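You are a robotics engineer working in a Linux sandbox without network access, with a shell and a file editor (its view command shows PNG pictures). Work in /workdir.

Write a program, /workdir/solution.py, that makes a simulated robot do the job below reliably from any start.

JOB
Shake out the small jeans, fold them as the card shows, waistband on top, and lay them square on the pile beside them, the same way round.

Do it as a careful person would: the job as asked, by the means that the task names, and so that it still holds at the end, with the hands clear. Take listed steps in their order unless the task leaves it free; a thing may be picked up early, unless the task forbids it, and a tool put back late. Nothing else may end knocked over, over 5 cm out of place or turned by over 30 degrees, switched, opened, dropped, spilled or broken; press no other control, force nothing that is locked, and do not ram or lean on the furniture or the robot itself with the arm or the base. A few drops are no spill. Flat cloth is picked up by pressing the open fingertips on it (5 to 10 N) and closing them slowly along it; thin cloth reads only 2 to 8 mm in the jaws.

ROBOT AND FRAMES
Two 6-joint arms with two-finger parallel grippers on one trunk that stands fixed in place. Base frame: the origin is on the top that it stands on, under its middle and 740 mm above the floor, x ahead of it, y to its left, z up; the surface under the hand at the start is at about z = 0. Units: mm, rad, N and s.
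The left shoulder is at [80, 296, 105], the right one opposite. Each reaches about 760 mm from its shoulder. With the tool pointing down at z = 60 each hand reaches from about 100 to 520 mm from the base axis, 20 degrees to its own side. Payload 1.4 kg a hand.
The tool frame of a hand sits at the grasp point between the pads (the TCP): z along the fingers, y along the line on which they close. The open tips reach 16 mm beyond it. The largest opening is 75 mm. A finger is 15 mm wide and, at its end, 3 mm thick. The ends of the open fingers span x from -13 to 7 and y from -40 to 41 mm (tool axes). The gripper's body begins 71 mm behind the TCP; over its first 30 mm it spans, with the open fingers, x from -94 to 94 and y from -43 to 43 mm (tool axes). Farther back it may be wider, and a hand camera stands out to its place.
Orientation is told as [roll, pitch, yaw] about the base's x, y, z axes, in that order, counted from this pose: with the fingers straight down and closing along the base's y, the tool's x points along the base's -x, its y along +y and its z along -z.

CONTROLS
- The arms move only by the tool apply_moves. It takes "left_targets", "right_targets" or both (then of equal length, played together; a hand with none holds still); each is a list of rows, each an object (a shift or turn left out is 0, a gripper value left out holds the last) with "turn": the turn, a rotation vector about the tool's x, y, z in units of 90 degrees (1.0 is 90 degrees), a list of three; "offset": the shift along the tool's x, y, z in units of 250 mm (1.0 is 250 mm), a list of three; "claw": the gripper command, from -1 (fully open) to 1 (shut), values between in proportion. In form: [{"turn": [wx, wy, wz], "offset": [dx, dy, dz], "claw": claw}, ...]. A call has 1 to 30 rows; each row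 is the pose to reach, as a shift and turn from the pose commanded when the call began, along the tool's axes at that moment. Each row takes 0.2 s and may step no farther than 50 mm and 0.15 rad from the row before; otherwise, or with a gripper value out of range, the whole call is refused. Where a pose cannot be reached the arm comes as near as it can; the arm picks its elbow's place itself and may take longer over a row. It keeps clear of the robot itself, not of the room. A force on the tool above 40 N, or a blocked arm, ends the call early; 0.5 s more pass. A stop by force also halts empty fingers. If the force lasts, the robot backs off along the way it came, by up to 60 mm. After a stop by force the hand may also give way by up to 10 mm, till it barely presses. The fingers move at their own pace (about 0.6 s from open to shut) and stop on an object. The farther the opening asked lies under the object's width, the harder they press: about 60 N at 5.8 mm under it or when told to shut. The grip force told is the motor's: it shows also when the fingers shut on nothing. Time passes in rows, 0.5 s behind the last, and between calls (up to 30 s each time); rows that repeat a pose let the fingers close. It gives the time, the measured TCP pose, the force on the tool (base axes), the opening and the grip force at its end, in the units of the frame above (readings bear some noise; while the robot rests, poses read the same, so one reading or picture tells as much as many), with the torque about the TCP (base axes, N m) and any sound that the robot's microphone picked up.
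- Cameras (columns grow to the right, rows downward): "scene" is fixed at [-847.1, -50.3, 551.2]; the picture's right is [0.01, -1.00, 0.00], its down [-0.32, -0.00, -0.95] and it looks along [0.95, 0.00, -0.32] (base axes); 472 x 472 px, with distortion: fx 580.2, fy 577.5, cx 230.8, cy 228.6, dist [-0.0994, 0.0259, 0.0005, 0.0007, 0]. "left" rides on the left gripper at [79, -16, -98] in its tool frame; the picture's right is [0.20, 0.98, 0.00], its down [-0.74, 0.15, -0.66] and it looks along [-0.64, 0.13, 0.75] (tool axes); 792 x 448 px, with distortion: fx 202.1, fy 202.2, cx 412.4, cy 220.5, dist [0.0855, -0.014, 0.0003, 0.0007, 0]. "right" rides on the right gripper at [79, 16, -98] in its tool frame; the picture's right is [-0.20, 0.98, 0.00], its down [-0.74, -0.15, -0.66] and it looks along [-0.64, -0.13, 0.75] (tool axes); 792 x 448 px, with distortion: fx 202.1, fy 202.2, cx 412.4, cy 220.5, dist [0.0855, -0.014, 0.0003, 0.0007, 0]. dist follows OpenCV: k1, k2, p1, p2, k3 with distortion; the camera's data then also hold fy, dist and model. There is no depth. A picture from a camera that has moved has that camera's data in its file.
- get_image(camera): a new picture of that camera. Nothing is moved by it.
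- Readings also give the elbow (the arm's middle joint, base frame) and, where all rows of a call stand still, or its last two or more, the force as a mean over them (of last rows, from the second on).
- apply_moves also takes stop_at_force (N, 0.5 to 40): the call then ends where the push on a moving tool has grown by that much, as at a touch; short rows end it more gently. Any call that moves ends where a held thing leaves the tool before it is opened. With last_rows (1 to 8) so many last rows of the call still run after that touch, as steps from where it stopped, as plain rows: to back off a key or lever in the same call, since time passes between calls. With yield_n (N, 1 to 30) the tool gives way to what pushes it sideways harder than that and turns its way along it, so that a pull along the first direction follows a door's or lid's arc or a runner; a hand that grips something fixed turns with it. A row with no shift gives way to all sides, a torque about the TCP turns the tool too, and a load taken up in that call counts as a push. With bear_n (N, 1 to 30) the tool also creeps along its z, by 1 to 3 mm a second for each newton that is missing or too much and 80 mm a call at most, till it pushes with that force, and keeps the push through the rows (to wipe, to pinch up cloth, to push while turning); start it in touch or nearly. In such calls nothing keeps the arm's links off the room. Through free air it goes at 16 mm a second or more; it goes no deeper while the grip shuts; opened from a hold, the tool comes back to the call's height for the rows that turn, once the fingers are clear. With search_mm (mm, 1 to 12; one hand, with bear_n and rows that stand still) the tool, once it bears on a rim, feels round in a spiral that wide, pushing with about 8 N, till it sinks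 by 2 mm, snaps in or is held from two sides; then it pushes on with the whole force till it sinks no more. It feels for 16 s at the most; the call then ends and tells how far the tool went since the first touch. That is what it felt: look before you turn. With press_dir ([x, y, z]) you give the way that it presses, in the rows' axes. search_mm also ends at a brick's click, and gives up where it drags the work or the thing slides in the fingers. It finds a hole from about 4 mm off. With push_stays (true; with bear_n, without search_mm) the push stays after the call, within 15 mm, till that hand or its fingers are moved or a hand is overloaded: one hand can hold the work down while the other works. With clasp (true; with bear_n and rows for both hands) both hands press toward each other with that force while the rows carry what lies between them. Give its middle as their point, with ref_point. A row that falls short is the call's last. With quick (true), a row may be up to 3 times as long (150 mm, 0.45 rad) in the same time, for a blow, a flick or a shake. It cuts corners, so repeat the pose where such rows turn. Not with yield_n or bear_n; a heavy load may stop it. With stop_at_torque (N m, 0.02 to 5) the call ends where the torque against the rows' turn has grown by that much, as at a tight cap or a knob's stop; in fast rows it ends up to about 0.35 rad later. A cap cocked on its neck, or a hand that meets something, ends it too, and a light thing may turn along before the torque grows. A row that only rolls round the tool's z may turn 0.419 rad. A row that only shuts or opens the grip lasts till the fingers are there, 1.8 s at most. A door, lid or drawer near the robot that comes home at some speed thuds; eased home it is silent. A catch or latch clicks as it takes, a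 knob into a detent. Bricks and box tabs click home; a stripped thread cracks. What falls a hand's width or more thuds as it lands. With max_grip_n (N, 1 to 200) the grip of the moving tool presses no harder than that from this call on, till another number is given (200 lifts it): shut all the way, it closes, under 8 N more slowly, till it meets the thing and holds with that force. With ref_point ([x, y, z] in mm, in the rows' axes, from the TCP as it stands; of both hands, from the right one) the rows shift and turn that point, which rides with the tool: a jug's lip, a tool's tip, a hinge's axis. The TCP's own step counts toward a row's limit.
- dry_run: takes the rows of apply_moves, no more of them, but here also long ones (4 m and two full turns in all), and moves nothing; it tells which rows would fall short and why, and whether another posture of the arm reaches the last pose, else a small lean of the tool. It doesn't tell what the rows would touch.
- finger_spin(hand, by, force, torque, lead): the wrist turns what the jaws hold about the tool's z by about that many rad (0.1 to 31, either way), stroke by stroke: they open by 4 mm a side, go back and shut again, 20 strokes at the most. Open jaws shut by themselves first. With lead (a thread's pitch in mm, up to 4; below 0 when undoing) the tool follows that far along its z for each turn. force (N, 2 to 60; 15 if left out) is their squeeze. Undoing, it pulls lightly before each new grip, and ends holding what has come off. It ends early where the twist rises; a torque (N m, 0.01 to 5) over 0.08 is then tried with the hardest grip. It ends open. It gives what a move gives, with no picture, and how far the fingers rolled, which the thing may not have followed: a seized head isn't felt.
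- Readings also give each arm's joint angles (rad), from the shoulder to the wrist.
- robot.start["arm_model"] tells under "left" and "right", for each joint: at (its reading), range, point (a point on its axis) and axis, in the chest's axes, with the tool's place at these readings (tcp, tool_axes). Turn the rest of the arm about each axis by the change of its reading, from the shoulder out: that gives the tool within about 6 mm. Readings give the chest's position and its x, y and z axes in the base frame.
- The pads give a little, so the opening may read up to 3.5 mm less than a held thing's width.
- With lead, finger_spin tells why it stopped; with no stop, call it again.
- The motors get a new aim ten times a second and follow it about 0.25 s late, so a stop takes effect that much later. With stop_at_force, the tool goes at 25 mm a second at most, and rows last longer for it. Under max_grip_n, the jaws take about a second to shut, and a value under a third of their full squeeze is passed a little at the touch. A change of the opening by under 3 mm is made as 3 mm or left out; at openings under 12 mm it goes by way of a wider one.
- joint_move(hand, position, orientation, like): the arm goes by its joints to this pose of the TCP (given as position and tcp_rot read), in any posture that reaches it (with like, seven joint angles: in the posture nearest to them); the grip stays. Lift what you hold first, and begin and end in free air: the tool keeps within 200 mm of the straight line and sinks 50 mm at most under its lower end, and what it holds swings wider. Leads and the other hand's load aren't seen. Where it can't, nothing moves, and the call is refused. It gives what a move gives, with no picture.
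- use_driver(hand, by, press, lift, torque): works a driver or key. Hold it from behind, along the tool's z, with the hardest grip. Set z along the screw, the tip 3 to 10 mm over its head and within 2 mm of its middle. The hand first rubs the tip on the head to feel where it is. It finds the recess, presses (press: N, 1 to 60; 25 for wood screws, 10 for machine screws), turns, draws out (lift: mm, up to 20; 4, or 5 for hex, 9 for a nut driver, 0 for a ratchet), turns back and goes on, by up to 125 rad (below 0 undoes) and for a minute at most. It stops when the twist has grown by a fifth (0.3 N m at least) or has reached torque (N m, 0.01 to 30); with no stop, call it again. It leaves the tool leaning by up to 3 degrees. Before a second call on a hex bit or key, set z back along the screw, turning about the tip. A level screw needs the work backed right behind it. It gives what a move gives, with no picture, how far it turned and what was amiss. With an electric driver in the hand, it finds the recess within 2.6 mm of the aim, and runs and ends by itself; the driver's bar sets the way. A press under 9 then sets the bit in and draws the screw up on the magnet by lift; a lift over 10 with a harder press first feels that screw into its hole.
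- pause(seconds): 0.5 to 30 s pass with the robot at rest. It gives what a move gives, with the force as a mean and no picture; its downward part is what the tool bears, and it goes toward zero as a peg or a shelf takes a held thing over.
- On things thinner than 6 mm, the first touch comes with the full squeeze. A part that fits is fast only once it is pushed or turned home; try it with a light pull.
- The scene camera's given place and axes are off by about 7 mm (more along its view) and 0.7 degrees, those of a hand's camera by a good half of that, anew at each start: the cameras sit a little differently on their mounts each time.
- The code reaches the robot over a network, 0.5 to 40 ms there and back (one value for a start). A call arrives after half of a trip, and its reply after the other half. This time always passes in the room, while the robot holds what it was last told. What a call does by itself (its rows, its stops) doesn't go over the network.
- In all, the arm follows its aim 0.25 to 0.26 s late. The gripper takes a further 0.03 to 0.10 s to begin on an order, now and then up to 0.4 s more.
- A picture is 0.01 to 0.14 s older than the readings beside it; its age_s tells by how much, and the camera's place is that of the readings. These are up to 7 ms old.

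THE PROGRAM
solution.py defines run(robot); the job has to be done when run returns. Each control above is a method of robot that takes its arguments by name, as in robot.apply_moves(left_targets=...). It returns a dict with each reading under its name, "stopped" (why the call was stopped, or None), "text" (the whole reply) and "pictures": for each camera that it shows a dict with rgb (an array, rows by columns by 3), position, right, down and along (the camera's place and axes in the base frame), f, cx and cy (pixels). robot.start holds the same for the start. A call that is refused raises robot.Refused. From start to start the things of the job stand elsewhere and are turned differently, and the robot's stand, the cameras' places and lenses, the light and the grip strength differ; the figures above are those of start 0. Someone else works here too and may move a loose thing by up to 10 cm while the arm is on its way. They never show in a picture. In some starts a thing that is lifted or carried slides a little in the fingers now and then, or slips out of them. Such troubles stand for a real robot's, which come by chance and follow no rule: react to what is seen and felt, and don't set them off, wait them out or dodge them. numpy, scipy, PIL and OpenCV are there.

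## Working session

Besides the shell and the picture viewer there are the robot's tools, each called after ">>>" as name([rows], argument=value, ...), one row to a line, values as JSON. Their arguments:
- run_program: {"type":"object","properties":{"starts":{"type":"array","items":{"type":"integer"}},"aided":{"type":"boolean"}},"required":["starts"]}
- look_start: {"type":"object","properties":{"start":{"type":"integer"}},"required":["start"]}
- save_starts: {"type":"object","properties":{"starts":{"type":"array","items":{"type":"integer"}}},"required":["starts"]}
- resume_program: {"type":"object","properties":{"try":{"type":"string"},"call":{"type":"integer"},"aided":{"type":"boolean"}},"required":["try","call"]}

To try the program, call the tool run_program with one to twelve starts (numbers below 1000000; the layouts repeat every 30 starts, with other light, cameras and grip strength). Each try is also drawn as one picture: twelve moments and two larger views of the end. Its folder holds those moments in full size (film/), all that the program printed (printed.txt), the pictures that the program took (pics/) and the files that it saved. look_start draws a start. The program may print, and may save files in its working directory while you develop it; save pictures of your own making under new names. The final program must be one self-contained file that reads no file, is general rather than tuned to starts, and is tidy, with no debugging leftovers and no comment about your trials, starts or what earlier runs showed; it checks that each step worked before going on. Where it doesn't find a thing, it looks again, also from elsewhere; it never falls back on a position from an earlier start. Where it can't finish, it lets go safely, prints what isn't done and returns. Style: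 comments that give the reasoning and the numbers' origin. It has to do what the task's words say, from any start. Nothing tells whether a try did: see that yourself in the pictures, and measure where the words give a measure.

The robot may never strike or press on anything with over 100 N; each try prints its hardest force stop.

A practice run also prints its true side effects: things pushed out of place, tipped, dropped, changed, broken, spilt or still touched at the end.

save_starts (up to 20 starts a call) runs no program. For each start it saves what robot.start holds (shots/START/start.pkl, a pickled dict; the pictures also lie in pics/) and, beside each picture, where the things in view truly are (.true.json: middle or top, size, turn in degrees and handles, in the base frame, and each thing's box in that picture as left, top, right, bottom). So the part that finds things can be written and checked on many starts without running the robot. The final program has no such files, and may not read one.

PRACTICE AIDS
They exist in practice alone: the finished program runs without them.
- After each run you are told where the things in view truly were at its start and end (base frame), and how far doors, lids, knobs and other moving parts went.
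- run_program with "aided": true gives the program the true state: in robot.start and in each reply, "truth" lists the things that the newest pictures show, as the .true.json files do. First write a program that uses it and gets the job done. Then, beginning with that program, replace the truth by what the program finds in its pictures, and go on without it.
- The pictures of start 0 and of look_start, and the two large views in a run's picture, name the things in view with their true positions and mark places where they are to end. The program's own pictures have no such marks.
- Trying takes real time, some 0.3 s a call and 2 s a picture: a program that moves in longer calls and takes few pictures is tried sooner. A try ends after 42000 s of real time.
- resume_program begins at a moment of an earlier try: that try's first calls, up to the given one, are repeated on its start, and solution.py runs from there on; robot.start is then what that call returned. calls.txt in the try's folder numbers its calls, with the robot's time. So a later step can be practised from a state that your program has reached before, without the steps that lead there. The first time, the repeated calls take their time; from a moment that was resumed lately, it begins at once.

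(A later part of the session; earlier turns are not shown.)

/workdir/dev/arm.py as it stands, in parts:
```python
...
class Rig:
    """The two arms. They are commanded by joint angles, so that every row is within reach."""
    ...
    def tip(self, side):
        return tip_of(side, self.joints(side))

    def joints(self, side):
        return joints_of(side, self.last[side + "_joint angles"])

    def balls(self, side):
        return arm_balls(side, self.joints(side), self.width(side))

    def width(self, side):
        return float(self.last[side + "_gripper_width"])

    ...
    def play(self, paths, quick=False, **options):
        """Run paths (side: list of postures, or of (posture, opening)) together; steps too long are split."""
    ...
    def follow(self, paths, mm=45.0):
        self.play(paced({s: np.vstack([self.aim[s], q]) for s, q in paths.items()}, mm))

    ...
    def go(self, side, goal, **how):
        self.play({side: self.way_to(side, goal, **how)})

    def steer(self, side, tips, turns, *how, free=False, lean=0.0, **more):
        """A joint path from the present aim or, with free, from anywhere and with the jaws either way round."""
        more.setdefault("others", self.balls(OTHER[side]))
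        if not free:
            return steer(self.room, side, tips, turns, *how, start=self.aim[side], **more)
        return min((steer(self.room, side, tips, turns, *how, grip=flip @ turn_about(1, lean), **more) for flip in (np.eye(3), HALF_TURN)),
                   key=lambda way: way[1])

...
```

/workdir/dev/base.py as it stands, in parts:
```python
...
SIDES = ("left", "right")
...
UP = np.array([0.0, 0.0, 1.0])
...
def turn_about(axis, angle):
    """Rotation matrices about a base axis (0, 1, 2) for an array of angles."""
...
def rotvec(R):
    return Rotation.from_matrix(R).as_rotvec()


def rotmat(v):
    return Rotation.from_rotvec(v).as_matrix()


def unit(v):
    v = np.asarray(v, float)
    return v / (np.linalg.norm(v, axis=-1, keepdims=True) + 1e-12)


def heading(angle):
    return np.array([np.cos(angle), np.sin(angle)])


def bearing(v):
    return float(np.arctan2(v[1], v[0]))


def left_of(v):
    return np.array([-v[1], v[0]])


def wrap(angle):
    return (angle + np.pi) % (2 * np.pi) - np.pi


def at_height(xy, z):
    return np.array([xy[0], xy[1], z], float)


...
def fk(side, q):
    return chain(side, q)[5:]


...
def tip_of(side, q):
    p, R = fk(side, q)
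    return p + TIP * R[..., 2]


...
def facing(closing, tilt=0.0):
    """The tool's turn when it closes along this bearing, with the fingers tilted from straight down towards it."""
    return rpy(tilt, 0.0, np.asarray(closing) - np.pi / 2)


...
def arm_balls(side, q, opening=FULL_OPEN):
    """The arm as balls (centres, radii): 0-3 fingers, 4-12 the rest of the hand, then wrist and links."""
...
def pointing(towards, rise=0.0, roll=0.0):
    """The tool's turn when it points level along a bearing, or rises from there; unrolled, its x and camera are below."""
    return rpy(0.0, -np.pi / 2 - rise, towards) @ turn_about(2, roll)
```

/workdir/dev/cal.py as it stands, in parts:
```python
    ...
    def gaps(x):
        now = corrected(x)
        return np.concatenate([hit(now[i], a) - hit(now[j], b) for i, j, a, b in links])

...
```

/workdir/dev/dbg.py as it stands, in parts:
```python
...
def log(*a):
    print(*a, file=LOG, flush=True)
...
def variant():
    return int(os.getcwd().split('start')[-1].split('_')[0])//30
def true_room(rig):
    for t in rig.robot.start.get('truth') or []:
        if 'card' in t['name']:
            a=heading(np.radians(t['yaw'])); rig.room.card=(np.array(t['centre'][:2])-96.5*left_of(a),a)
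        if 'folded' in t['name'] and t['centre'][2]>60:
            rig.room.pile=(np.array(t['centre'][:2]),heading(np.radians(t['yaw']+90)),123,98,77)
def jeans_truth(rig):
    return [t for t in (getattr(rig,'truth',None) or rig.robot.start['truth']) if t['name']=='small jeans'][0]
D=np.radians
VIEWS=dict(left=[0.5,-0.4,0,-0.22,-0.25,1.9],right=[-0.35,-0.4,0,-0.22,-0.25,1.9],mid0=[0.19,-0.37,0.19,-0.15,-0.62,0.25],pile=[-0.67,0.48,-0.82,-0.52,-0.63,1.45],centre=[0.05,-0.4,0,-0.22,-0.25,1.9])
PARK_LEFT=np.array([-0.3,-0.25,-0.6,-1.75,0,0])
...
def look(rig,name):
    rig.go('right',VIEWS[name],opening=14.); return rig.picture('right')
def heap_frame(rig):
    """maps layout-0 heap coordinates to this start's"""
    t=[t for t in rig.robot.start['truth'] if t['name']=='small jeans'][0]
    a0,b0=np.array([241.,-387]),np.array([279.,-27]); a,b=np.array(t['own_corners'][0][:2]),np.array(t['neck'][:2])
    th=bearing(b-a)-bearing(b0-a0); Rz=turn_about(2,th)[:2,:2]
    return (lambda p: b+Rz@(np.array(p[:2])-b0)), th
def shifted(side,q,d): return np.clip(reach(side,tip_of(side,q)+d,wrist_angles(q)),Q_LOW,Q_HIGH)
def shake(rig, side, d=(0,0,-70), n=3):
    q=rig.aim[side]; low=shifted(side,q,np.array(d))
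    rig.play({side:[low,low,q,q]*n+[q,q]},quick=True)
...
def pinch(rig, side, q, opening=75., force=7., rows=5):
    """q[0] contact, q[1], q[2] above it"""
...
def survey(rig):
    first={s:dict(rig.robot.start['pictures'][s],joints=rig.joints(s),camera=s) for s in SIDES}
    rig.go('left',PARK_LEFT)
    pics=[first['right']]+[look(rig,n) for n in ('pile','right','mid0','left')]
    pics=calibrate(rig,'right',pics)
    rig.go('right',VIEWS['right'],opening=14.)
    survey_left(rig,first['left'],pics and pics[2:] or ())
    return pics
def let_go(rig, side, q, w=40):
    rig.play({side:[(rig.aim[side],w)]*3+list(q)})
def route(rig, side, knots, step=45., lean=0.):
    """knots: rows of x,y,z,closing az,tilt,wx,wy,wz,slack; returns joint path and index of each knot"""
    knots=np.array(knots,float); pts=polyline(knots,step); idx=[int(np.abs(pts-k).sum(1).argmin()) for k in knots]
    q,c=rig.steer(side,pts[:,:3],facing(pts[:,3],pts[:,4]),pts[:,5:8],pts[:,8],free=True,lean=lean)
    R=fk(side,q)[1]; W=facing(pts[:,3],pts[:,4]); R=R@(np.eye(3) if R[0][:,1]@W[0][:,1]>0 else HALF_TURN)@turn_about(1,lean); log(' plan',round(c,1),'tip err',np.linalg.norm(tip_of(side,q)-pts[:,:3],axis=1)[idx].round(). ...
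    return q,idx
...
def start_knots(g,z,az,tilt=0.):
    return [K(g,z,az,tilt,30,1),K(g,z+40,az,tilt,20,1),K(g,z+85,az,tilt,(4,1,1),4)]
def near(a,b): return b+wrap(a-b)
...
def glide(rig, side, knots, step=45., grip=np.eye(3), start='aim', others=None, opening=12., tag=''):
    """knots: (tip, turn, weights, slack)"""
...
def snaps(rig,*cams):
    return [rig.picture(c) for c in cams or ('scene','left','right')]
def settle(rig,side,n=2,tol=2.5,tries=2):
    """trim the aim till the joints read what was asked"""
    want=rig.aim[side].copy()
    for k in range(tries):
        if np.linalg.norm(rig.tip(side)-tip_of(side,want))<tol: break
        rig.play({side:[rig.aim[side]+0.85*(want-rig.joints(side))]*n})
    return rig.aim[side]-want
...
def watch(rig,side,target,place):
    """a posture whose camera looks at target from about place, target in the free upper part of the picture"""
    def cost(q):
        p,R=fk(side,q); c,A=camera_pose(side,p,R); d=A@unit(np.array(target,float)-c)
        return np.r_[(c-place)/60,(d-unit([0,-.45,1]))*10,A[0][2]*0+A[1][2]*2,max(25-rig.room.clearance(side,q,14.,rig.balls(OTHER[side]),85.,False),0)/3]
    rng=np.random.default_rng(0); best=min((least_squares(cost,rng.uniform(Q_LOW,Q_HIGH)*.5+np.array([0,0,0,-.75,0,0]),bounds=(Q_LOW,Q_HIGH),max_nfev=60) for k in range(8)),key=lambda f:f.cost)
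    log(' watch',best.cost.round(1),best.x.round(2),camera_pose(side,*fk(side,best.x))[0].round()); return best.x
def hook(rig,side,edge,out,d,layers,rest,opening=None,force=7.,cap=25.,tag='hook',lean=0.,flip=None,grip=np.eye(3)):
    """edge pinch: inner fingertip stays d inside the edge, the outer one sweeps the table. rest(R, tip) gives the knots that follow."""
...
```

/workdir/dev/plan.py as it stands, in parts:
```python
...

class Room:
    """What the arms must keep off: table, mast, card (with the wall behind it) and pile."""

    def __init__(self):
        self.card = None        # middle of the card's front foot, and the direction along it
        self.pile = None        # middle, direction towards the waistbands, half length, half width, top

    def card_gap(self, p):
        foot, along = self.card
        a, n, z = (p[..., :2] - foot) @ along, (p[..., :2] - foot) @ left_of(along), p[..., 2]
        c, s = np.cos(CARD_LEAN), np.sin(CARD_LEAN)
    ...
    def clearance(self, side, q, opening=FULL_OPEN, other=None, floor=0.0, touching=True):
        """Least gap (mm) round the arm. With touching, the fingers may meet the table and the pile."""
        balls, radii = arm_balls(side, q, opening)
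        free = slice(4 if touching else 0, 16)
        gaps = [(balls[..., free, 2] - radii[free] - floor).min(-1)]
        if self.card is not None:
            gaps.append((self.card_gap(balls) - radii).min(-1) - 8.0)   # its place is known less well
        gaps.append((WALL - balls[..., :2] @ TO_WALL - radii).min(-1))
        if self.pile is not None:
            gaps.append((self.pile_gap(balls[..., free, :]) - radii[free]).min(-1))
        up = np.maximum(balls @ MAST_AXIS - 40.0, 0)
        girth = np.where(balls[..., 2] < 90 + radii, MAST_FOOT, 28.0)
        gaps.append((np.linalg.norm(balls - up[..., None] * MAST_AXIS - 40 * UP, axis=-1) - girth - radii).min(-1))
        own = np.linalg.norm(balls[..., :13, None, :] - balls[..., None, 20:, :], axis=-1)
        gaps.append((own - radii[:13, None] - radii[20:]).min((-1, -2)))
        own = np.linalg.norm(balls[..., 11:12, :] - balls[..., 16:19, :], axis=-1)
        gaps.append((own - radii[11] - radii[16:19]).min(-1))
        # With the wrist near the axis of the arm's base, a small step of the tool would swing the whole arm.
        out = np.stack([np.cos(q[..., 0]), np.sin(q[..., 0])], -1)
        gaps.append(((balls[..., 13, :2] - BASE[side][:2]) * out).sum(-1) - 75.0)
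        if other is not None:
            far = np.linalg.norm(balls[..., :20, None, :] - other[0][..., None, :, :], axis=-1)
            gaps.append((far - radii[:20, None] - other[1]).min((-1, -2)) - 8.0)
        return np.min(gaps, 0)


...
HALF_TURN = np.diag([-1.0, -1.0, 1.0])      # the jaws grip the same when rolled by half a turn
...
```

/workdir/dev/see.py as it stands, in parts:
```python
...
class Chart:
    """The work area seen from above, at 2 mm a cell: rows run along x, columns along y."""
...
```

```bash
cd /workdir/dev; python3 - <<'E'
s=open('plan.py').read()
s=s.replace("""            gaps.append((far - radii[:20, None] - other[1]).min((-1, -2)) - 8.0)""","""            gaps.append((far - (radii + ARM_MARGIN)[:20, None] - other[1]).min((-1, -2)) - 8.0)""")
s=s.replace("""

class Room:""","""
ARM_MARGIN = np.r_[np.zeros(16), np.full(10, 35.0)]     # the robot keeps its forearms this much farther from the other arm


class Room:""",1)
open('plan.py','w').write(s)
s=open('arm.py').read()
s=s.replace("""        return arm_balls(side, self.joints(side), self.width(side))""","""        balls, radii = arm_balls(side, self.joints(side), self.width(side))
        return balls, radii + ARM_MARGIN""")
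open('arm.py','w').write(s)
s=open('dbg.py').read()
s=s.replace("VIEWS=dict(","VIEWS=dict(band=[-0.62,-0.4,0,-0.22,-0.25,1.9],")
open('dbg.py','w').write(s)
E
cat > late.py <<'E'

U=heading(D(-45)); V=heading(D(45)); RISE=D(33)
def UV(u,v,z): return at_height(u*U+v*V,z)
def H3(az): return at_height(heading(az),0)
def frame(z,x):
    z=unit(z); x=unit(x-(x@z)*z); return np.stack([x,np.cross(z,x),z],1)
def flip_for(out,l):
    return np.eye(3) if facing(bearing(out))[:2,0]@l>0 else HALF_TURN
def hand_free(rig,side):
    b,r=rig.balls(side); return b[4:],r[4:]
def truth3(rig):
    t=jeans_truth(rig); return [np.array(c,float) for c in t['own_corners'][2:]+[t['neck']]]
def both(rig,right,left,step=45.,opening=10.):
    """knots of both hands, played together"""
    P={s:[np.r_[k[0][0],np.broadcast_to(k[0][2],3),k[0][3]]] for s,k in zip(SIDES,(left,right))}; T={'left':[left[0][1]],'right':[right[0][1]]}; idx=[0]
    for j in range(1,len(right)):
        seg={'left':left[j-1:j+1],'right':right[j-1:j+1]}
        n=max(1,int(round(max(max(np.linalg.norm(b[0]-a[0])/step,np.linalg.norm(rotvec(a[1].T@b[1]))/.4) for a,b in seg.values()))))
        for s,(a,b) in seg.items():
            pa,pb=P[s][-1],np.r_[b[0],np.broadcast_to(b[2],3),b[3]]; r=rotvec(a[1].T@b[1])
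            for k in np.arange(1,n+1)/n:
                p=pa+(pb-pa)*k; p[3:6]=pa[3:6]**(1-k)*pb[3:6]**k; P[s].append(p); T[s].append(a[1]@rotmat(r*k))
        idx.append(len(P['left'])-1)
    Q={}; others=None
    for s in ('right','left'):
        p=np.array(P[s]); Q[s],c=steer(rig.room,s,p[:,:3],np.array(T[s]),p[:,3:6],p[:,6],rig.aim[s],others,opening)
        b,r=arm_balls(s,Q[s],opening); others=(b,r+ARM_MARGIN); R=fk(s,Q[s])[1]
        log(' plan both',s,round(c,1),'tip err',np.linalg.norm(tip_of(s,Q[s])-p[:,:3],axis=1)[idx].round().astype(int).tolist(),'axes err',[np.degrees(np.arccos(np.clip((R[i]*T[s][i]).sum(0),-1,1))).round().astype(int).tolist() for i in idx])
    return Q,idx
def part(Q,a,b): return {s:q[a:b+1] for s,q in Q.items()}
def shake2(rig,moves):
    rows={s:[] for s in SIDES}
    for s in SIDES:
        q=rig.aim[s]
        for d in moves: rows[s]+=[shifted(s,q,np.array(d,float))]*2+[q]*2
        rows[s]+=[q,q]
    rig.play(rows,quick=True)
def band_outline(ch,centre,n):
    """the waistband's two corners as the silhouette shows them"""
    pts=ch.POINTS[ch.denim]
    for k in range(2):
        b=left_of(n); s,t=(pts-centre)@b,(pts-centre)@n; keep=(abs(s)<175)&(t>-70)&(t<45); s,t=s[keep],t[keep]
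        bins=np.arange(-84,85,6.); top=np.array([t[abs(s-x)<3].max(initial=-70) for x in bins]); ok=top>-70
        fit=least_squares(lambda x:x[0]+x[1]*bins[ok]-top[ok],[0,0],loss='soft_l1',f_scale=2.).x
        centre=centre+n*fit[0]; n=unit(n-fit[1]*b)
    b=left_of(n); s,t=(pts-centre)@b,(pts-centre)@n; s=s[(abs(s)<175)&(t>-18)&(t<12)]; lo,hi=np.percentile(s,[.5,99.5])
    return centre+hi*b,centre+lo*b,n

def corner_up(rig,c,w,n,top,psi,s=20.,d=17.):
    g=at_height(c+s*w-d*n,0); az=bearing(n); loose=(.5,.5,.5)
    rest=lambda F:[(g+160*UP,frame(H3(az)*.3-UP,at_height(w,0)),loose,8),(g*.5+top*.5+60*UP,pointing((az+psi)/2,D(-25),D(50)),loose,15),(top,pointing(psi,D(15)),5,4)]
    q,i=hook(rig,'right',c+s*w,n,d,2,rest,tag='corner',flip=flip_for(n,w),cap=15.)
    rig.follow({'right':q}); shake(rig,'right',n=2)
def grab_flap(rig,top,psi,roll,aL):
    R=pointing(aL); h=H3(aL); guess=top-190*UP-40*H3(psi)
    ql,_=glide(rig,'left',[(guess-150*h,R,5,4)],start=None,opening=75.,tag='ready'); rig.go('left',ql[0])
    for r in (0,-45,-90):
        if r<roll: break
        if r: q,_=glide(rig,'right',[(top,pointing(psi,D(15),D(r)),5,3)],tag='roll'); rig.follow({'right':q}); shake(rig,'right',n=1)
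        snaps(rig,'scene','left'); B,A,N=truth3(rig); log('FLAP roll',r,'A',(A-rig.tip('right')).round(),'neck',(N-rig.tip('right')).round())
    g=A+14*unit(N-A)+22*h
    q,i=glide(rig,'left',[(g-85*h,R,8,2),(g,R,8,1)],30,opening=75.,tag='flap')
    rig.follow({'left':q[:1]}); off=settle(rig,'left'); snaps(rig,'left')
    rig.follow({'left':q+off},30); snaps(rig,'left')
    rig.play({'left':[(rig.aim['left'],0.)]}); log('HELD left',rig.width('left')); snaps(rig,'left')
    return rig.width('left')
def lay_flat(rig,psi,half=98.,ub=415.):
    r,l=rig.tip('right'),rig.tip('left'); Rr,Rl=(fk(s,rig.aim[s])[1] for s in ('right','left')); right=[(tip_of('right',rig.aim['right']),Rr,.3,5)]; left=[(tip_of('left',rig.aim['left']),Rl,.3,5)]
    vc=(rig.room.card[0]@V); w=(4,.3,.3)
    def add(c,az,dip,slope=0.,half=half,dipr=None,wt=w,roll=90):
        b=H3(D(az))*np.cos(D(slope))-UP*np.sin(D(slope))
        right.append((c-half*b,pointing(D(az-90),D(-(dip if dipr is None else dipr)),D(roll-slope)),wt,3)); left.append((c+half*b,pointing(D(az-90),D(-dip),D(-90-slope)) if slope<1 else pointing(D(-35),0,D(-45)),wt,3))
    c1=UV(215,min(105,vc-120),530); add((r+l)/2*.4+c1*.6+UP*15,85,-5,40,half-8,roll=60); add(c1,78,5,half=half+5)
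    add(UV(250,min(85,vc-130),370),72,25); add(UV(330,45,220),60,40,dipr=60); add(UV(ub-25,15,85),48,50,dipr=75); add(UV(ub,10,17),45,50,dipr=80,wt=(20,1,1))
    for K in (right,left): K.append((K[-1][0]+UV(22,0,25),K[-1][1],1,3)); K.append((K[-1][0]+UV(0,0,70),K[-1][1],.3,6))
    Q,i=both(rig,right,left)
    rig.follow(part(Q,0,i[2]),35); snaps(rig,'scene'); shake2(rig,[(0,0,-70)]*2+[UV(70,0,-20)]); snaps(rig,'scene')
    rig.follow(part(Q,i[2],i[5]),35); rig.follow(part(Q,i[5],i[6]),25); log('lay err',*[(rig.tip(s)-tip_of(s,rig.aim[s])).round() for s in SIDES]); snaps(rig,'scene','right')
    rig.play({s:[(rig.aim[s],45.)]*3+list(Q[s][i[6]+1:]) for s in SIDES})
def halve(rig,cl,cr,l,d=22.,s=22.,over=5.):
    b=unit(cr-cl); az=bearing(-b); cl=cl-.25*s*b; cr=cr+.25*s*b; g=cl+s*l+d*b; e=cr+s*l-(d-over)*b; M=lambda k,z:at_height(g+(e-g)*k,z); firm=(8,.3,.3)
    rest=lambda F:[(M(.2,80),facing(az,0)@F,firm,5),(M(.55,95),facing(az,D(15))@F,firm,5),(M(.9,55),facing(az,D(30))@F,firm,4),(M(1,18),facing(az,D(35))@F,(20,2,2),2),
                   (M(1,32)+at_height(12*b,0),facing(az,D(35))@F,5,2),(M(1,55)+at_height(40*b,0),facing(az,D(35))@F,3,3),(M(1,110)+at_height(45*b,0),facing(az,D(25))@F,1,5)]
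    q,i=hook(rig,'right',cl+s*l,-b,d,2,rest,tag='halve')
    rig.follow({'right':q[:i[3]+1]},30); snaps(rig,'right'); rig.play({'right':[(q[i[3]],20.),(q[i[4]],38.),(q[i[4]],38.)]+list(q[i[4]+1:])})
HIGH=np.array([330,-260,650.])
def corners(rig,c,b,l,d=30.,s=38.,skew=D(30)):
    out=-b*np.cos(skew)+l*np.sin(skew); F=flip_for(out,l); g=at_height(c+s*l+d*b,0); az=D(-10)
    rest=lambda F:[(g+150*UP+at_height(l*30,0),frame(at_height(b*.3-l*.5,-1),at_height(l,-.3)),.5,8),((g+HIGH)/2+30*UP,pointing(az,D(-10)),.5,12),(HIGH,pointing(az,RISE),3,5)]
    q,i=hook(rig,'right',c+s*l-.3*s*b,out,d,4,rest,tag='corners',flip=F)
    rig.follow({'right':q})
def top_grip(az,slope=D(50)):
    b=H3(az)*np.cos(slope)-UP*np.sin(slope); e=H3(az)*np.sin(slope)+UP*np.cos(slope); return b,e,pointing(az+np.pi,slope-np.pi/2)
def ridge(rig,g,n,H1,az1,lean=D(25)):
    out=near(bearing(-n),az1); C=lambda k,dip:pointing(out+(az1-out)*k,D(-dip)); ax=(4,2,2); mid=lambda k:g+(H1[:2]-g)*k
    q,i=glide(rig,'right',[(at_height(g,6),C(0,90),30,1),(at_height(g,45),C(0,90),20,1),(at_height(g,90),C(0,85),(4,1,1),4),(at_height(mid(.2),170),C(.1,78),ax,4),
        (at_height(mid(.6),H1[2]),C(.55,62),ax,8),(H1,C(1,55),10,2)],start=None,grip=turn_about(1,lean),tag='ridge',others=arm_balls('left',PARK_LEFT))
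    b,e,R=top_grip(az1); o=arm_balls('right',q[-1],10.)
    ql,_=glide(rig,'left',[(H1+52*b+110*e,R,3,5)],start=None,opening=75.,others=o,tag='ready'); rig.go('left',ql[0])
    w=pinch(rig,'right',q,70.); rig.follow({'right':q},35)
    return w
def take_band(rig,az,s=55.,deep=10.):
    snaps(rig); r=rig.tip('right'); B,A,N=truth3(rig); m=(A+B)/2
    if m[2]>100:
        d=m-N; log('BOOK apart',np.linalg.norm(A-B).round(),'az',np.degrees(bearing(m-r)-az).round(),'slope',np.degrees(np.arctan2(-d[2],np.hypot(*d[:2]))).round(),'corners',[np.round([(k-r)@a for a in top_grip(az)[:2]]).tolist() for k in (B,A,N)])
        az=az+np.clip(wrap(bearing(m-r)-az),-.6,.6)
    b,e,R=top_grip(az); g=r+s*b-deep*e
    q,i=glide(rig,'left',[(g+60*e,R,5,2),(g,R,10,1)],30,opening=75.,others=hand_free(rig,'right'),tag='band')
    rig.follow({'left':q[:1]}); off=settle(rig,'left'); snaps(rig,'left')
    rig.follow({'left':q+off},30)
    rig.play({'left':[(rig.aim['left'],0.)]}); log('HELD left',rig.width('left')); snaps(rig,'left','right')
    p,Rr=fk('right',rig.aim['right']); tip=tip_of('right',rig.aim['right'])
    q,i=glide(rig,'right',[(tip-30*Rr[:,2],Rr,1,3),(tip-40*H3(az)+40*UP+80*H3(az-np.pi/2),pointing(az-.5,D(-25)),.2,8),(np.array([330,-330,330.]),pointing(D(10),0),.3,20)],others=hand_free(rig,'left'),tag='back')
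    rig.play({'right':[(rig.aim['right'],40.)]}); rig.follow({'right':q})
    return az
def take_seam(rig,az1,az=D(10),H2=np.array([400,-235,450.]),down=42.,deep=0.):
    l=tip_of('left',rig.aim['left']); R0=fk('left',rig.aim['left'])[1]; top=pointing(az-np.pi/2,D(-25),-np.pi/2); h=H3(az); R=pointing(az,RISE)
    qr,_=glide(rig,'right',[(H2-110*h-110*UP+130*H3(az-np.pi/2),pointing(az-.5,D(15)),1,6)],start=None,opening=75.,tag='aside',others=arm_balls('left',PARK_LEFT)); rig.go('right',qr[0])
    q,i=glide(rig,'left',[(l+30*UP,R0,1,5),((l+H2)/2+50*UP,pointing(az-np.pi/2,D(-35),D(-45)),.5,10),(H2,top,(20,2,2),2)],tag='turn')
    rig.follow({'left':q},35); shake(rig,'left',n=1); settle(rig,'left'); snaps(rig)
    B,A,N=truth3(rig); l=rig.tip('left'); m=(A+B)/2; log('TOWEL',[(k-l).round() for k in (B,A,N)],'az',np.degrees(bearing(N-m)-az).round())
    g=l+deep*h-down*UP+6*H3(az-np.pi/2); z=R[:,2]
    q,i=glide(rig,'right',[(g-105*h-45*UP,R,3,2),(g-40*z,R,8,2),(g,R,20,1)],30,opening=65.,others=hand_free(rig,'left'),tag='seam')
    rig.opening['right']=65.; rig.follow({'right':q[:1]}); off=settle(rig,'right'); snaps(rig)
    rig.follow({'right':q+off},30); snaps(rig,'right'); rig.play({'right':[(rig.aim['right'],0.)]}); log('HELD right',rig.width('right')); snaps(rig,'right','left')
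    Rl=fk('left',rig.aim['left'])[1]; l=tip_of('left',rig.aim['left'])
    q,i=glide(rig,'left',[(l-30*Rl[:,2]+15*UP,Rl,3,2),(l-130*Rl[:,2]+20*UP,Rl,.3,10),(np.array([230,40,520.]),pointing(D(-50)),.1,30)],others=hand_free(rig,'right'),tag='off')
    rig.play({'left':[(rig.aim['left'],45.)]}); rig.follow({'left':q})
    q,i=glide(rig,'right',[(g+20*UP,R,1,5),(HIGH,pointing(D(-10),RISE),3,5)],tag='high'); rig.follow({'right':q})
def zlay(rig,w=-5.,hem=-10.,below=25.,lean=RISE,length=608.):
    m,v=rig.room.pile[:2]; top=rig.room.pile[4]; u=-left_of(v); az=bearing(u); T=lambda t,z,s=0:at_height(m+v*t+u*(w+s),top+z); hang=length-below; rad=230-below
    C=lambda roll=0:pointing(az,0,D(roll)); W=(4,20,4); r=tip_of('right',rig.aim['right'])
    rig.go('left',watch(rig,'left',(400,-380,330),np.array([190,20,470.])),opening=14.); snaps(rig,'scene','left'); shake(rig,'right',n=3); snaps(rig,'scene','left')
    arc=lambda a:(T(-112+rad*np.sin(D(a)),24+rad*np.cos(D(a))),pointing(az,D(-22*a/90),D(-a*.9)),(3,6,3),1.5)
    K=[(r+10*UP,pointing(D(-10)),.3,8),(T(hem-15,hang+25),C(),W,2),(T(hem+10,hang-10),C(),W,2),(T(135,hang-(115-hem)-5),C(),W,2),
       (T(20,hang-(115-hem)-75),C(10),W,2),(T(-135,rad+24),C(10),W,2),arc(15),arc(40),arc(65),arc(86)]
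    back=-(K[-1][1]@turn_about(1,-lean))[:,2]
    K+=[(K[-1][0]+back*70+8*UP,K[-1][1],(5,2,2),2),(K[-1][0]+back*100+90*UP,K[-1][1],.3,5)]
    q,i=glide(rig,'right',K,tag='zlay',grip=turn_about(1,lean))
    rig.follow({'right':q[:i[1]+1]},35); off=settle(rig,'right'); snaps(rig,'scene','left')
    rig.follow({'right':q[i[1]:i[3]+1]+off},25); snaps(rig,'scene','left')
    fade=np.linspace(1,.6,i[5]-i[3]+1)[:,None]; rig.follow({'right':q[i[3]:i[5]+1]+off*fade},30); snaps(rig,'scene','left')
    fade=np.linspace(.6,.2,i[9]-i[5]+1)[:,None]; rig.follow({'right':q[i[5]:i[9]+1]+off*fade},25); snaps(rig,'right'); log('end err',(rig.tip('right')-tip_of('right',q[i[9]])).round(1))
    rig.play({'right':[(rig.aim['right'],35.)]}); rig.follow({'right':q[i[9]:]+off*.2},25); snaps(rig,'left')
E
cat > e11.py <<'E'

side='right'; loose=(.6,.1,.2)
def peel(rig,H,th):
    g=H([317,-105]); a=th+D(102); c=H([190,-90]); e=H([215,-400])
    q,i=route(rig,side,start_knots(g,6,a)+[K(c,300,a,0,loose,10),K((c+e)/2,220,a-.6,0,loose,15),K(e,45,a-1.2,0,loose,10),K(e,130,a-1.2,0,loose,15)])
    pinch(rig,side,q); rig.follow({side:q[:i[-2]+1]},40); let_go(rig,side,q[i[-2]+1:],50)
def band_of(rig):
    t=jeans_truth(rig); c=np.array(t['own_corners'][2][:2]); neck=np.array(t['neck'][:2]); w=unit(neck-c); n=-left_of(w)
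    w=unit(neck+10*n-c); return c,w,-left_of(w)
@guarded
def run(robot):
    rig = Rig(robot); true_room(rig); N=variant()%12; fake='fake' in os.getcwd()
    survey(rig); H,th=heap_frame(rig)
    peel(rig,H,th); look(rig,'left'); SHOWN[:]=SIDES
    top=np.array([250,-120,650.]); psi=D(-15)
    corner_up(rig,*band_of(rig),top,psi)
    if fake: jeans_truth(rig).update(own_corners=[0,0,top,top+[-45,-10,-190]],neck=top+[-30,-30,-115])
    if grab_flap(rig,top,psi,(-90,-45,0)[N%3],D((-45,-20)[N//3%2]))<1: return
    lay_flat(rig,psi); rig.go('left',PARK_LEFT); pic=look(rig,'band')
    B,A,neck=truth3(rig); log('BAND',np.linalg.norm(A-B).round())
    if fake: cl,cr,n=UV(420,127,0)[:2],UV(420,-107,0)[:2],U
    else: cl,cr,n=band_outline(Chart(pic,5.),(A+B)[:2]/2,-left_of(unit((A-B)[:2])))
    log('OUTLINE',cl.round(),cr.round(),np.linalg.norm(cl-cr).round(),np.degrees(bearing(n)).round())
    if np.linalg.norm(cl-cr)<190: return
    if N<6:
        halve(rig,cl,cr,-n); look(rig,'band'); B,A,neck=truth3(rig); log('HALVED',((A-B)[:2]@left_of(n)).round(),((A-B)[:2]@n).round())
        corners(rig,cr,left_of(n),-n); below,w=25.,-8.
    else:
        az1=D(80); H1=np.array([270,-150,280.]); ridge(rig,(cl+cr)/2-14*n,n,H1,az1)
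        if fake: jeans_truth(rig).update(own_corners=[0,0,H1+[0,70,-90],H1+[20,70,-90]],neck=H1)
        az1=take_band(rig,az1); take_seam(rig,az1); below,w=50.,20.
    zlay(rig,w,below=below); look(rig,'pile'); snaps(rig,'scene'); t=jeans_truth(rig); log('END',t)
E
./mk.sh base.py plan.py arm.py vis.py see.py cal.py dbg.py late.py e11.py; cd ..; for s in 22 202; do python3 dev/fake.py $s & done; wait; grep -v "pic \| move t" tmp/fake_start22/log.txt | cut -c1-300; grep -v "pic \| move t" tmp/fake_start202/log.txt | cut -c1-300 | sed -n '/OUTLINE/,$p'; tail -3 tmp/fake_start22/log.txt | cut -c1-100
```

```text
crash
crash
calibration right 480 0.01 [-0. -0.  0. -0.  0. -0.] [ 0.  0. -0.] [-0. -0. -0.] [-0. -0.  0.  0.  0.  0.]
calibration left 300 0.02 [ 0. -0.  0. -0. -0. -0.] [ 0. -0. -0.] [-0. -0. -0.] [ 0. -0. -0. -0. -0.  0.]
 plan 2.8 tip err [0, 0, 0, 0, 1, 0, 0] x err [0, 0, 2, 17, 20, 2, 6] tilt [0, 0, 1, 34, 19, -8, -2]
  hover err [-0.  0.  0.] dq [ 0. -0.  0. -0. -0.  0.]
  contact err [-0.6 -2.3 -9.9]
HELD 8.0 err [ -0.8  -3.  -12.6]
 plan corner right 9.3 tip err [0, 0, 0, 0, 0, 0, 0, 0] axes err [[2, 4, 4], [0, 0, 0], [1, 1, 1], [0, 0, 0], [0, 3, 3], [9, 10, 4], [9, 13, 13], [8, 24, 24]]
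  contact err [ -3.3  -7.7 -11.2]
HELD 8.0 err [  1.9  -6.6 -13.1]
 plan ready left 0.0 tip err [0] axes err [[0, 0, 0]]
Traceback (most recent call last):
  File "/workdir/solution.py", line 725, in run
    try: f(robot)
         ~^^^^^^^
  File "/workdir/solution.py", line 959, in run
    if grab_flap(rig,top,psi,(-90,-45,0)[N%3],D((-45,-20)[N//3%2]))<1: return
       ~~~~~~~~~^^^^^^^^^^^^^^^^^^^^^^^^^^^^^^^^^^^^^^^^^^^^^^^^^^^
  File "/workdir/solution.py", line 857, in grab_flap
    snaps(rig,'scene','left'); B,A,N=truth3(rig); log('FLAP roll',r,'A',(A-rig.tip('right')).round(),'neck',(N-rig.tip('right')).round())
    ~~~~~^^^^^^^^^^^^^^^^^^^^
  File "/workdir/solution.py", line 746, in snaps
    return [rig.picture(c) for c in cams or ('scene','left','right')]
            ~~~~~~~~~~~^^^
  File "/workdir/solution.py", line 437, in picture
    note(self, "picture", reply)
    ~~~~^^^^^^^^^^^^^^^^^^^^^^^^
  File "/workdir/solution.py", line 641, in note
    log(CALLS[0],'pic',cam,*([{k:np.round(t[0][k]).astype(int).tolist() for k in ('top_z','own_corners','neck')}] if t else []))
                                 ~~~~~~~~^^^^^^^^^
ValueError: setting an array element with a sequence. The requested array has an inhomogeneous shape after 1 dimensions. The detected shape was (4,) + inhomogeneous part.

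    conv = _array_converter(obj)
ValueError: setting an array element with a sequence. The requested array has an inhomogeneous shape
```

```bash
cd /workdir/dev; sed -i 's/own_corners=\[0,0,top,/own_corners=[top,top,top,/; s/own_corners=\[0,0,H1/own_corners=[H1,H1,H1/' e11.py; ./mk.sh base.py plan.py arm.py vis.py see.py cal.py dbg.py late.py e11.py; cd ..; for s in 22 202; do python3 dev/fake.py $s & done; wait; grep -v "pic \| move t" tmp/fake_start22/log.txt | cut -c1-300 | sed -n '/ready/,$p' | grep -v "contact\|HELD\|FLAP"; grep -v "pic \| move t" tmp/fake_start202/log.txt | cut -c1-300 | sed -n '/OUTLINE/,$p'| grep -v "contact\|HELD\|FLAP"; grep "move t" tmp/fake_start22/log.txt | tail -1 | cut -c1-100
```

```text
 plan ready left 0.0 tip err [0] axes err [[0, 0, 0]]
 plan roll right 3.3 tip err [0] axes err [[16, 23, 25]]
 plan roll right 3.3 tip err [0] axes err [[28, 12, 28]]
 plan flap left 1.0 tip err [0, 0] axes err [[1, 2, 2], [2, 2, 2]]
 plan both right 288.2 tip err [0, 0, 0, 19, 1, 0, 0, 0, 0] axes err [[16, 14, 11], [45, 47, 62], [20, 77, 80], [75, 56, 59], [41, 37, 15], [2, 6, 7], [0, 4, 4], [1, 1, 0], [2, 7, 8]]
 plan both left 2.3 tip err [0, 0, 0, 0, 0, 0, 0, 0, 0] axes err [[8, 8, 3], [3, 3, 4], [5, 6, 8], [2, 9, 9], [3, 5, 6], [0, 4, 4], [0, 1, 1], [1, 5, 5], [2, 10, 10]]
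lay err [ 0.  0. -0.] [-0.  0. -0.]
BAND 196.0
OUTLINE [ 387. -207.] [ 221. -373.] 234.0 -45.0
 plan halve right 5.8 tip err [0, 0, 0, 0, 0, 0, 0, 0, 0, 0, 0, 0] axes err [[1, 4, 4], [0, 0, 0], [0, 2, 2], [1, 5, 5], [2, 9, 9], [1, 8, 8], [1, 8, 8], [2, 15, 15], [5, 17, 17], [7, 11, 11], [10, 15, 14], [5, 7, 5]]
 plan halve right 17.5 tip err [0, 0, 0, 0, 0, 0, 0, 0, 0, 0, 0, 0] axes err [[1, 4, 4], [0, 0, 0], [0, 1, 2], [1, 4, 4], [2, 7, 7], [0, 12, 12], [3, 21, 22], [8, 42, 43], [12, 46, 47], [24, 41, 35], [29, 45, 39], [29, 35, 30]]
HALVED -39.0 -25.0
 plan corners right 4.8 tip err [0, 0, 0, 0, 0, 0, 1, 0] axes err [[2, 2, 3], [0, 0, 0], [0, 1, 1], [0, 2, 2], [2, 3, 4], [9, 2, 9], [16, 10, 16], [4, 1, 4]]
 watch 0.0 [-0.67 -0.03 -0.25 -0.98  0.69 -1.38] [190.  20. 470.]
 plan zlay right 4.0 tip err [0, 0, 0, 0, 0, 0, 0, 0, 0, 0, 0, 0] axes err [[2, 3, 4], [7, 0, 7], [2, 0, 2], [0, 2, 2], [0, 0, 0], [2, 2, 3], [1, 0, 1], [0, 1, 1], [2, 2, 2], [8, 7, 5], [3, 3, 3], [5, 8, 7]]
end err [-0.  0. -0.]
END {'name': 'small jeans', 'centre': [228.0, -111.0, 19.0], 'corners': [[79.0, -7.0, 20.0], [234.0, -402.0, 10.0], [333.0, -368.0, 9.0], [286.0, 3.0, 30.0]], 'top_z': 74.0, 'own_corners': [array([ 250., -120.,  650.]), array([ 250., -120.,  650.]), array([ 250., -120.,  650.]), array([ 205., -130.,
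OUTLINE [ 387. -207.] [ 221. -373.] 234.0 -45.0
 plan ridge right 18.3 tip err [0, 0, 0, 0, 1, 0] axes err [[16, 15, 13], [17, 15, 13], [21, 16, 15], [23, 22, 25], [12, 29, 28], [2, 2, 1]]
 plan ready left 0.0 tip err [0] axes err [[0, 0, 1]]
  hover err [-0.  0. -0.] dq [ 0. -0.  0. -0. -0.  0.]
BOOK apart 20.0 az 2.0 slope 52.0 corners [[113.0, -5.0], [116.0, -2.0], [0.0, 0.0]]
 plan band left 0.4 tip err [0, 0] axes err [[2, 3, 3], [2, 2, 2]]
 plan back right 0.8 tip err [0, 0, 0] axes err [[3, 9, 8], [8, 11, 8], [24, 20, 30]]
 plan aside right 0.1 tip err [0] axes err [[3, 13, 13]]
 plan turn left 4.3 tip err [0, 0, 0] axes err [[9, 9, 4], [14, 15, 20], [6, 28, 29]]
TOWEL [array([-130.,  155., -260.]), array([-110.,  155., -260.]), array([-130.,   85., -170.])] az -108.0
 plan seam right 3.2 tip err [0, 0, 0] axes err [[8, 9, 12], [0, 1, 1], [0, 0, 0]]
 plan off left 1.1 tip err [0, 0, 1] axes err [[1, 2, 2], [9, 14, 11], [39, 41, 16]]
 plan high right 0.9 tip err [0, 0] axes err [[2, 3, 3], [7, 4, 8]]
 watch 0.0 [-0.67 -0.03 -0.25 -0.98  0.69 -1.38] [190.  20. 470.]
 plan zlay right 4.4 tip err [0, 0, 0, 0, 0, 0, 0, 0, 0, 0, 0, 1] axes err [[7, 5, 9], [7, 0, 7], [3, 0, 3], [1, 2, 2], [1, 0, 1], [5, 2, 5], [4, 1, 4], [1, 0, 1], [5, 4, 4], [8, 7, 5], [4, 5, 5], [3, 4, 3]]
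end err [-0.  0. -0.]
END {'name': 'small jeans', 'centre': [228.0, -111.0, 19.0], 'corners': [[79.0, -7.0, 20.0], [234.0, -402.0, 10.0], [333.0, -368.0, 9.0], [286.0, 3.0, 30.0]], 'top_z': 74.0, 'own_corners': [array([ 270., -150.,  280.]), array([ 270., -150.,  280.]), array([270., -80., 190.]), array([290., -80., 190.
100 move t 154.3 wall 22 | tip [287, -70, 425] F [-0.5, -0.5, -0.2] w 14.0 | tip [539, -497, 346] F 
```

```bash
cd /workdir; for s in 8 42 78 112; do echo == $s; grep -E "spread|HELD|pic scene|BAND" runs/012_start$s/log.txt | sed -n 2,11p | cut -c1-200; done; O=a S=2.2 B=130,380,-200,90 Z=4 K=3 python3 dev/grid.py 012 4 42 78 112 190 210 318
```

```text
== 8
spread 0 100 0 hand 1.0
HELD 0.0 err [-6.6 -0.2  0.8]
BAND 119.20151005754919
spread 0 100 0 hand 1.0
HELD 8.6 err [-5.3 -1.1  1.3]
    spread(rig,k,s,kind); look(rig,'centre')
  File "solution.py", line 731, in spread
== 42
spread 0 100 0 hand 1.0
HELD 0.0 err [-6.2  0.3 -1. ]
BAND 120.2538980657176
spread 0 100 0 hand 1.0
HELD 0.0 err [-5.3 -1.3 -2.1]
BAND 119.80818002123227
HELD 7.5 err [ 6.1 -4.6  6. ]
HELD 5.2 err [4.7 3.6 1.2]
41 pic scene {'top_z': 669, 'own_corners': [[134, 71, 119], [108, 58, 219], [181, 115, 587], [142, 115, 488]], 'neck': [162, 110, 584]}
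43 pic scene {'top_z': 255, 'own_corners': [[224, -30, 13], [259, -185, 1], [379, -311, 158], [331, -239, 65]], 'neck': [346, -264, 153]}
== 78
spread 0 55 0 hand 1.0
HELD 3.5 err [-4.2  0.1 -0.7]
24 pic scene {'top_z': 664, 'own_corners': [[148, -98, 2], [139, 27, 38], [197, -90, 627], [260, -124, 491]], 'neck': [253, -119, 519]}
26 pic scene {'top_z': 177, 'own_corners': [[139, -118, 5], [134, 9, 2], [254, -240, 135], [326, -165, 9]], 'neck': [300, -193, 36]}
BAND 143.17821063276352
spread 0 55 0 hand 1.0
HELD 3.4 err [-5.6  4.4 -2.9]
36 pic scene {'top_z': 667, 'own_corners': [[126, -38, 23], [292, -18, 96], [138, -80, 659], [116, -113, 496]], 'neck': [107, -96, 541]}
38 pic scene {'top_z': 199, 'own_corners': [[128, -101, 7], [218, 100, 2], [236, -259, 167], [264, -250, 13]], 'neck': [232, -263, 40]}
BAND 85.84287972802403
== 112
spread 0 55 0 hand 1.0
HELD 2.3 err [-11.1  -5.7   2.5]
23 pic scene {'top_z': 663, 'own_corners': [[209, -50, 2], [152, -70, 47], [211, -76, 624], [267, -58, 507]], 'neck': [272, -82, 516]}
25 pic scene {'top_z': 173, 'own_corners': [[225, -57, 2], [160, -85, 1], [266, -241, 133], [326, -113, 26]], 'neck': [312, -184, 33]}
BAND 211.53959440256097
HELD 2.6 err [ 1.9  3.2 -0.1]
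HELD 5.3 err [-2.  -1.9  3.9]
42 pic scene {'top_z': 660, 'own_corners': [[102, 34, 4], [136, 161, 66], [159, 78, 647], [140, -4, 513]], 'neck': [122, 20, 592]}
44 pic scene {'top_z': 251, 'own_corners': [[137, 29, 2], [110, 112, 3], [330, -295, 248], [345, -355, 81]], 'neck': [326, -341, 183]}
HELD 7.3 err [2.4 6.1 6.9]
```

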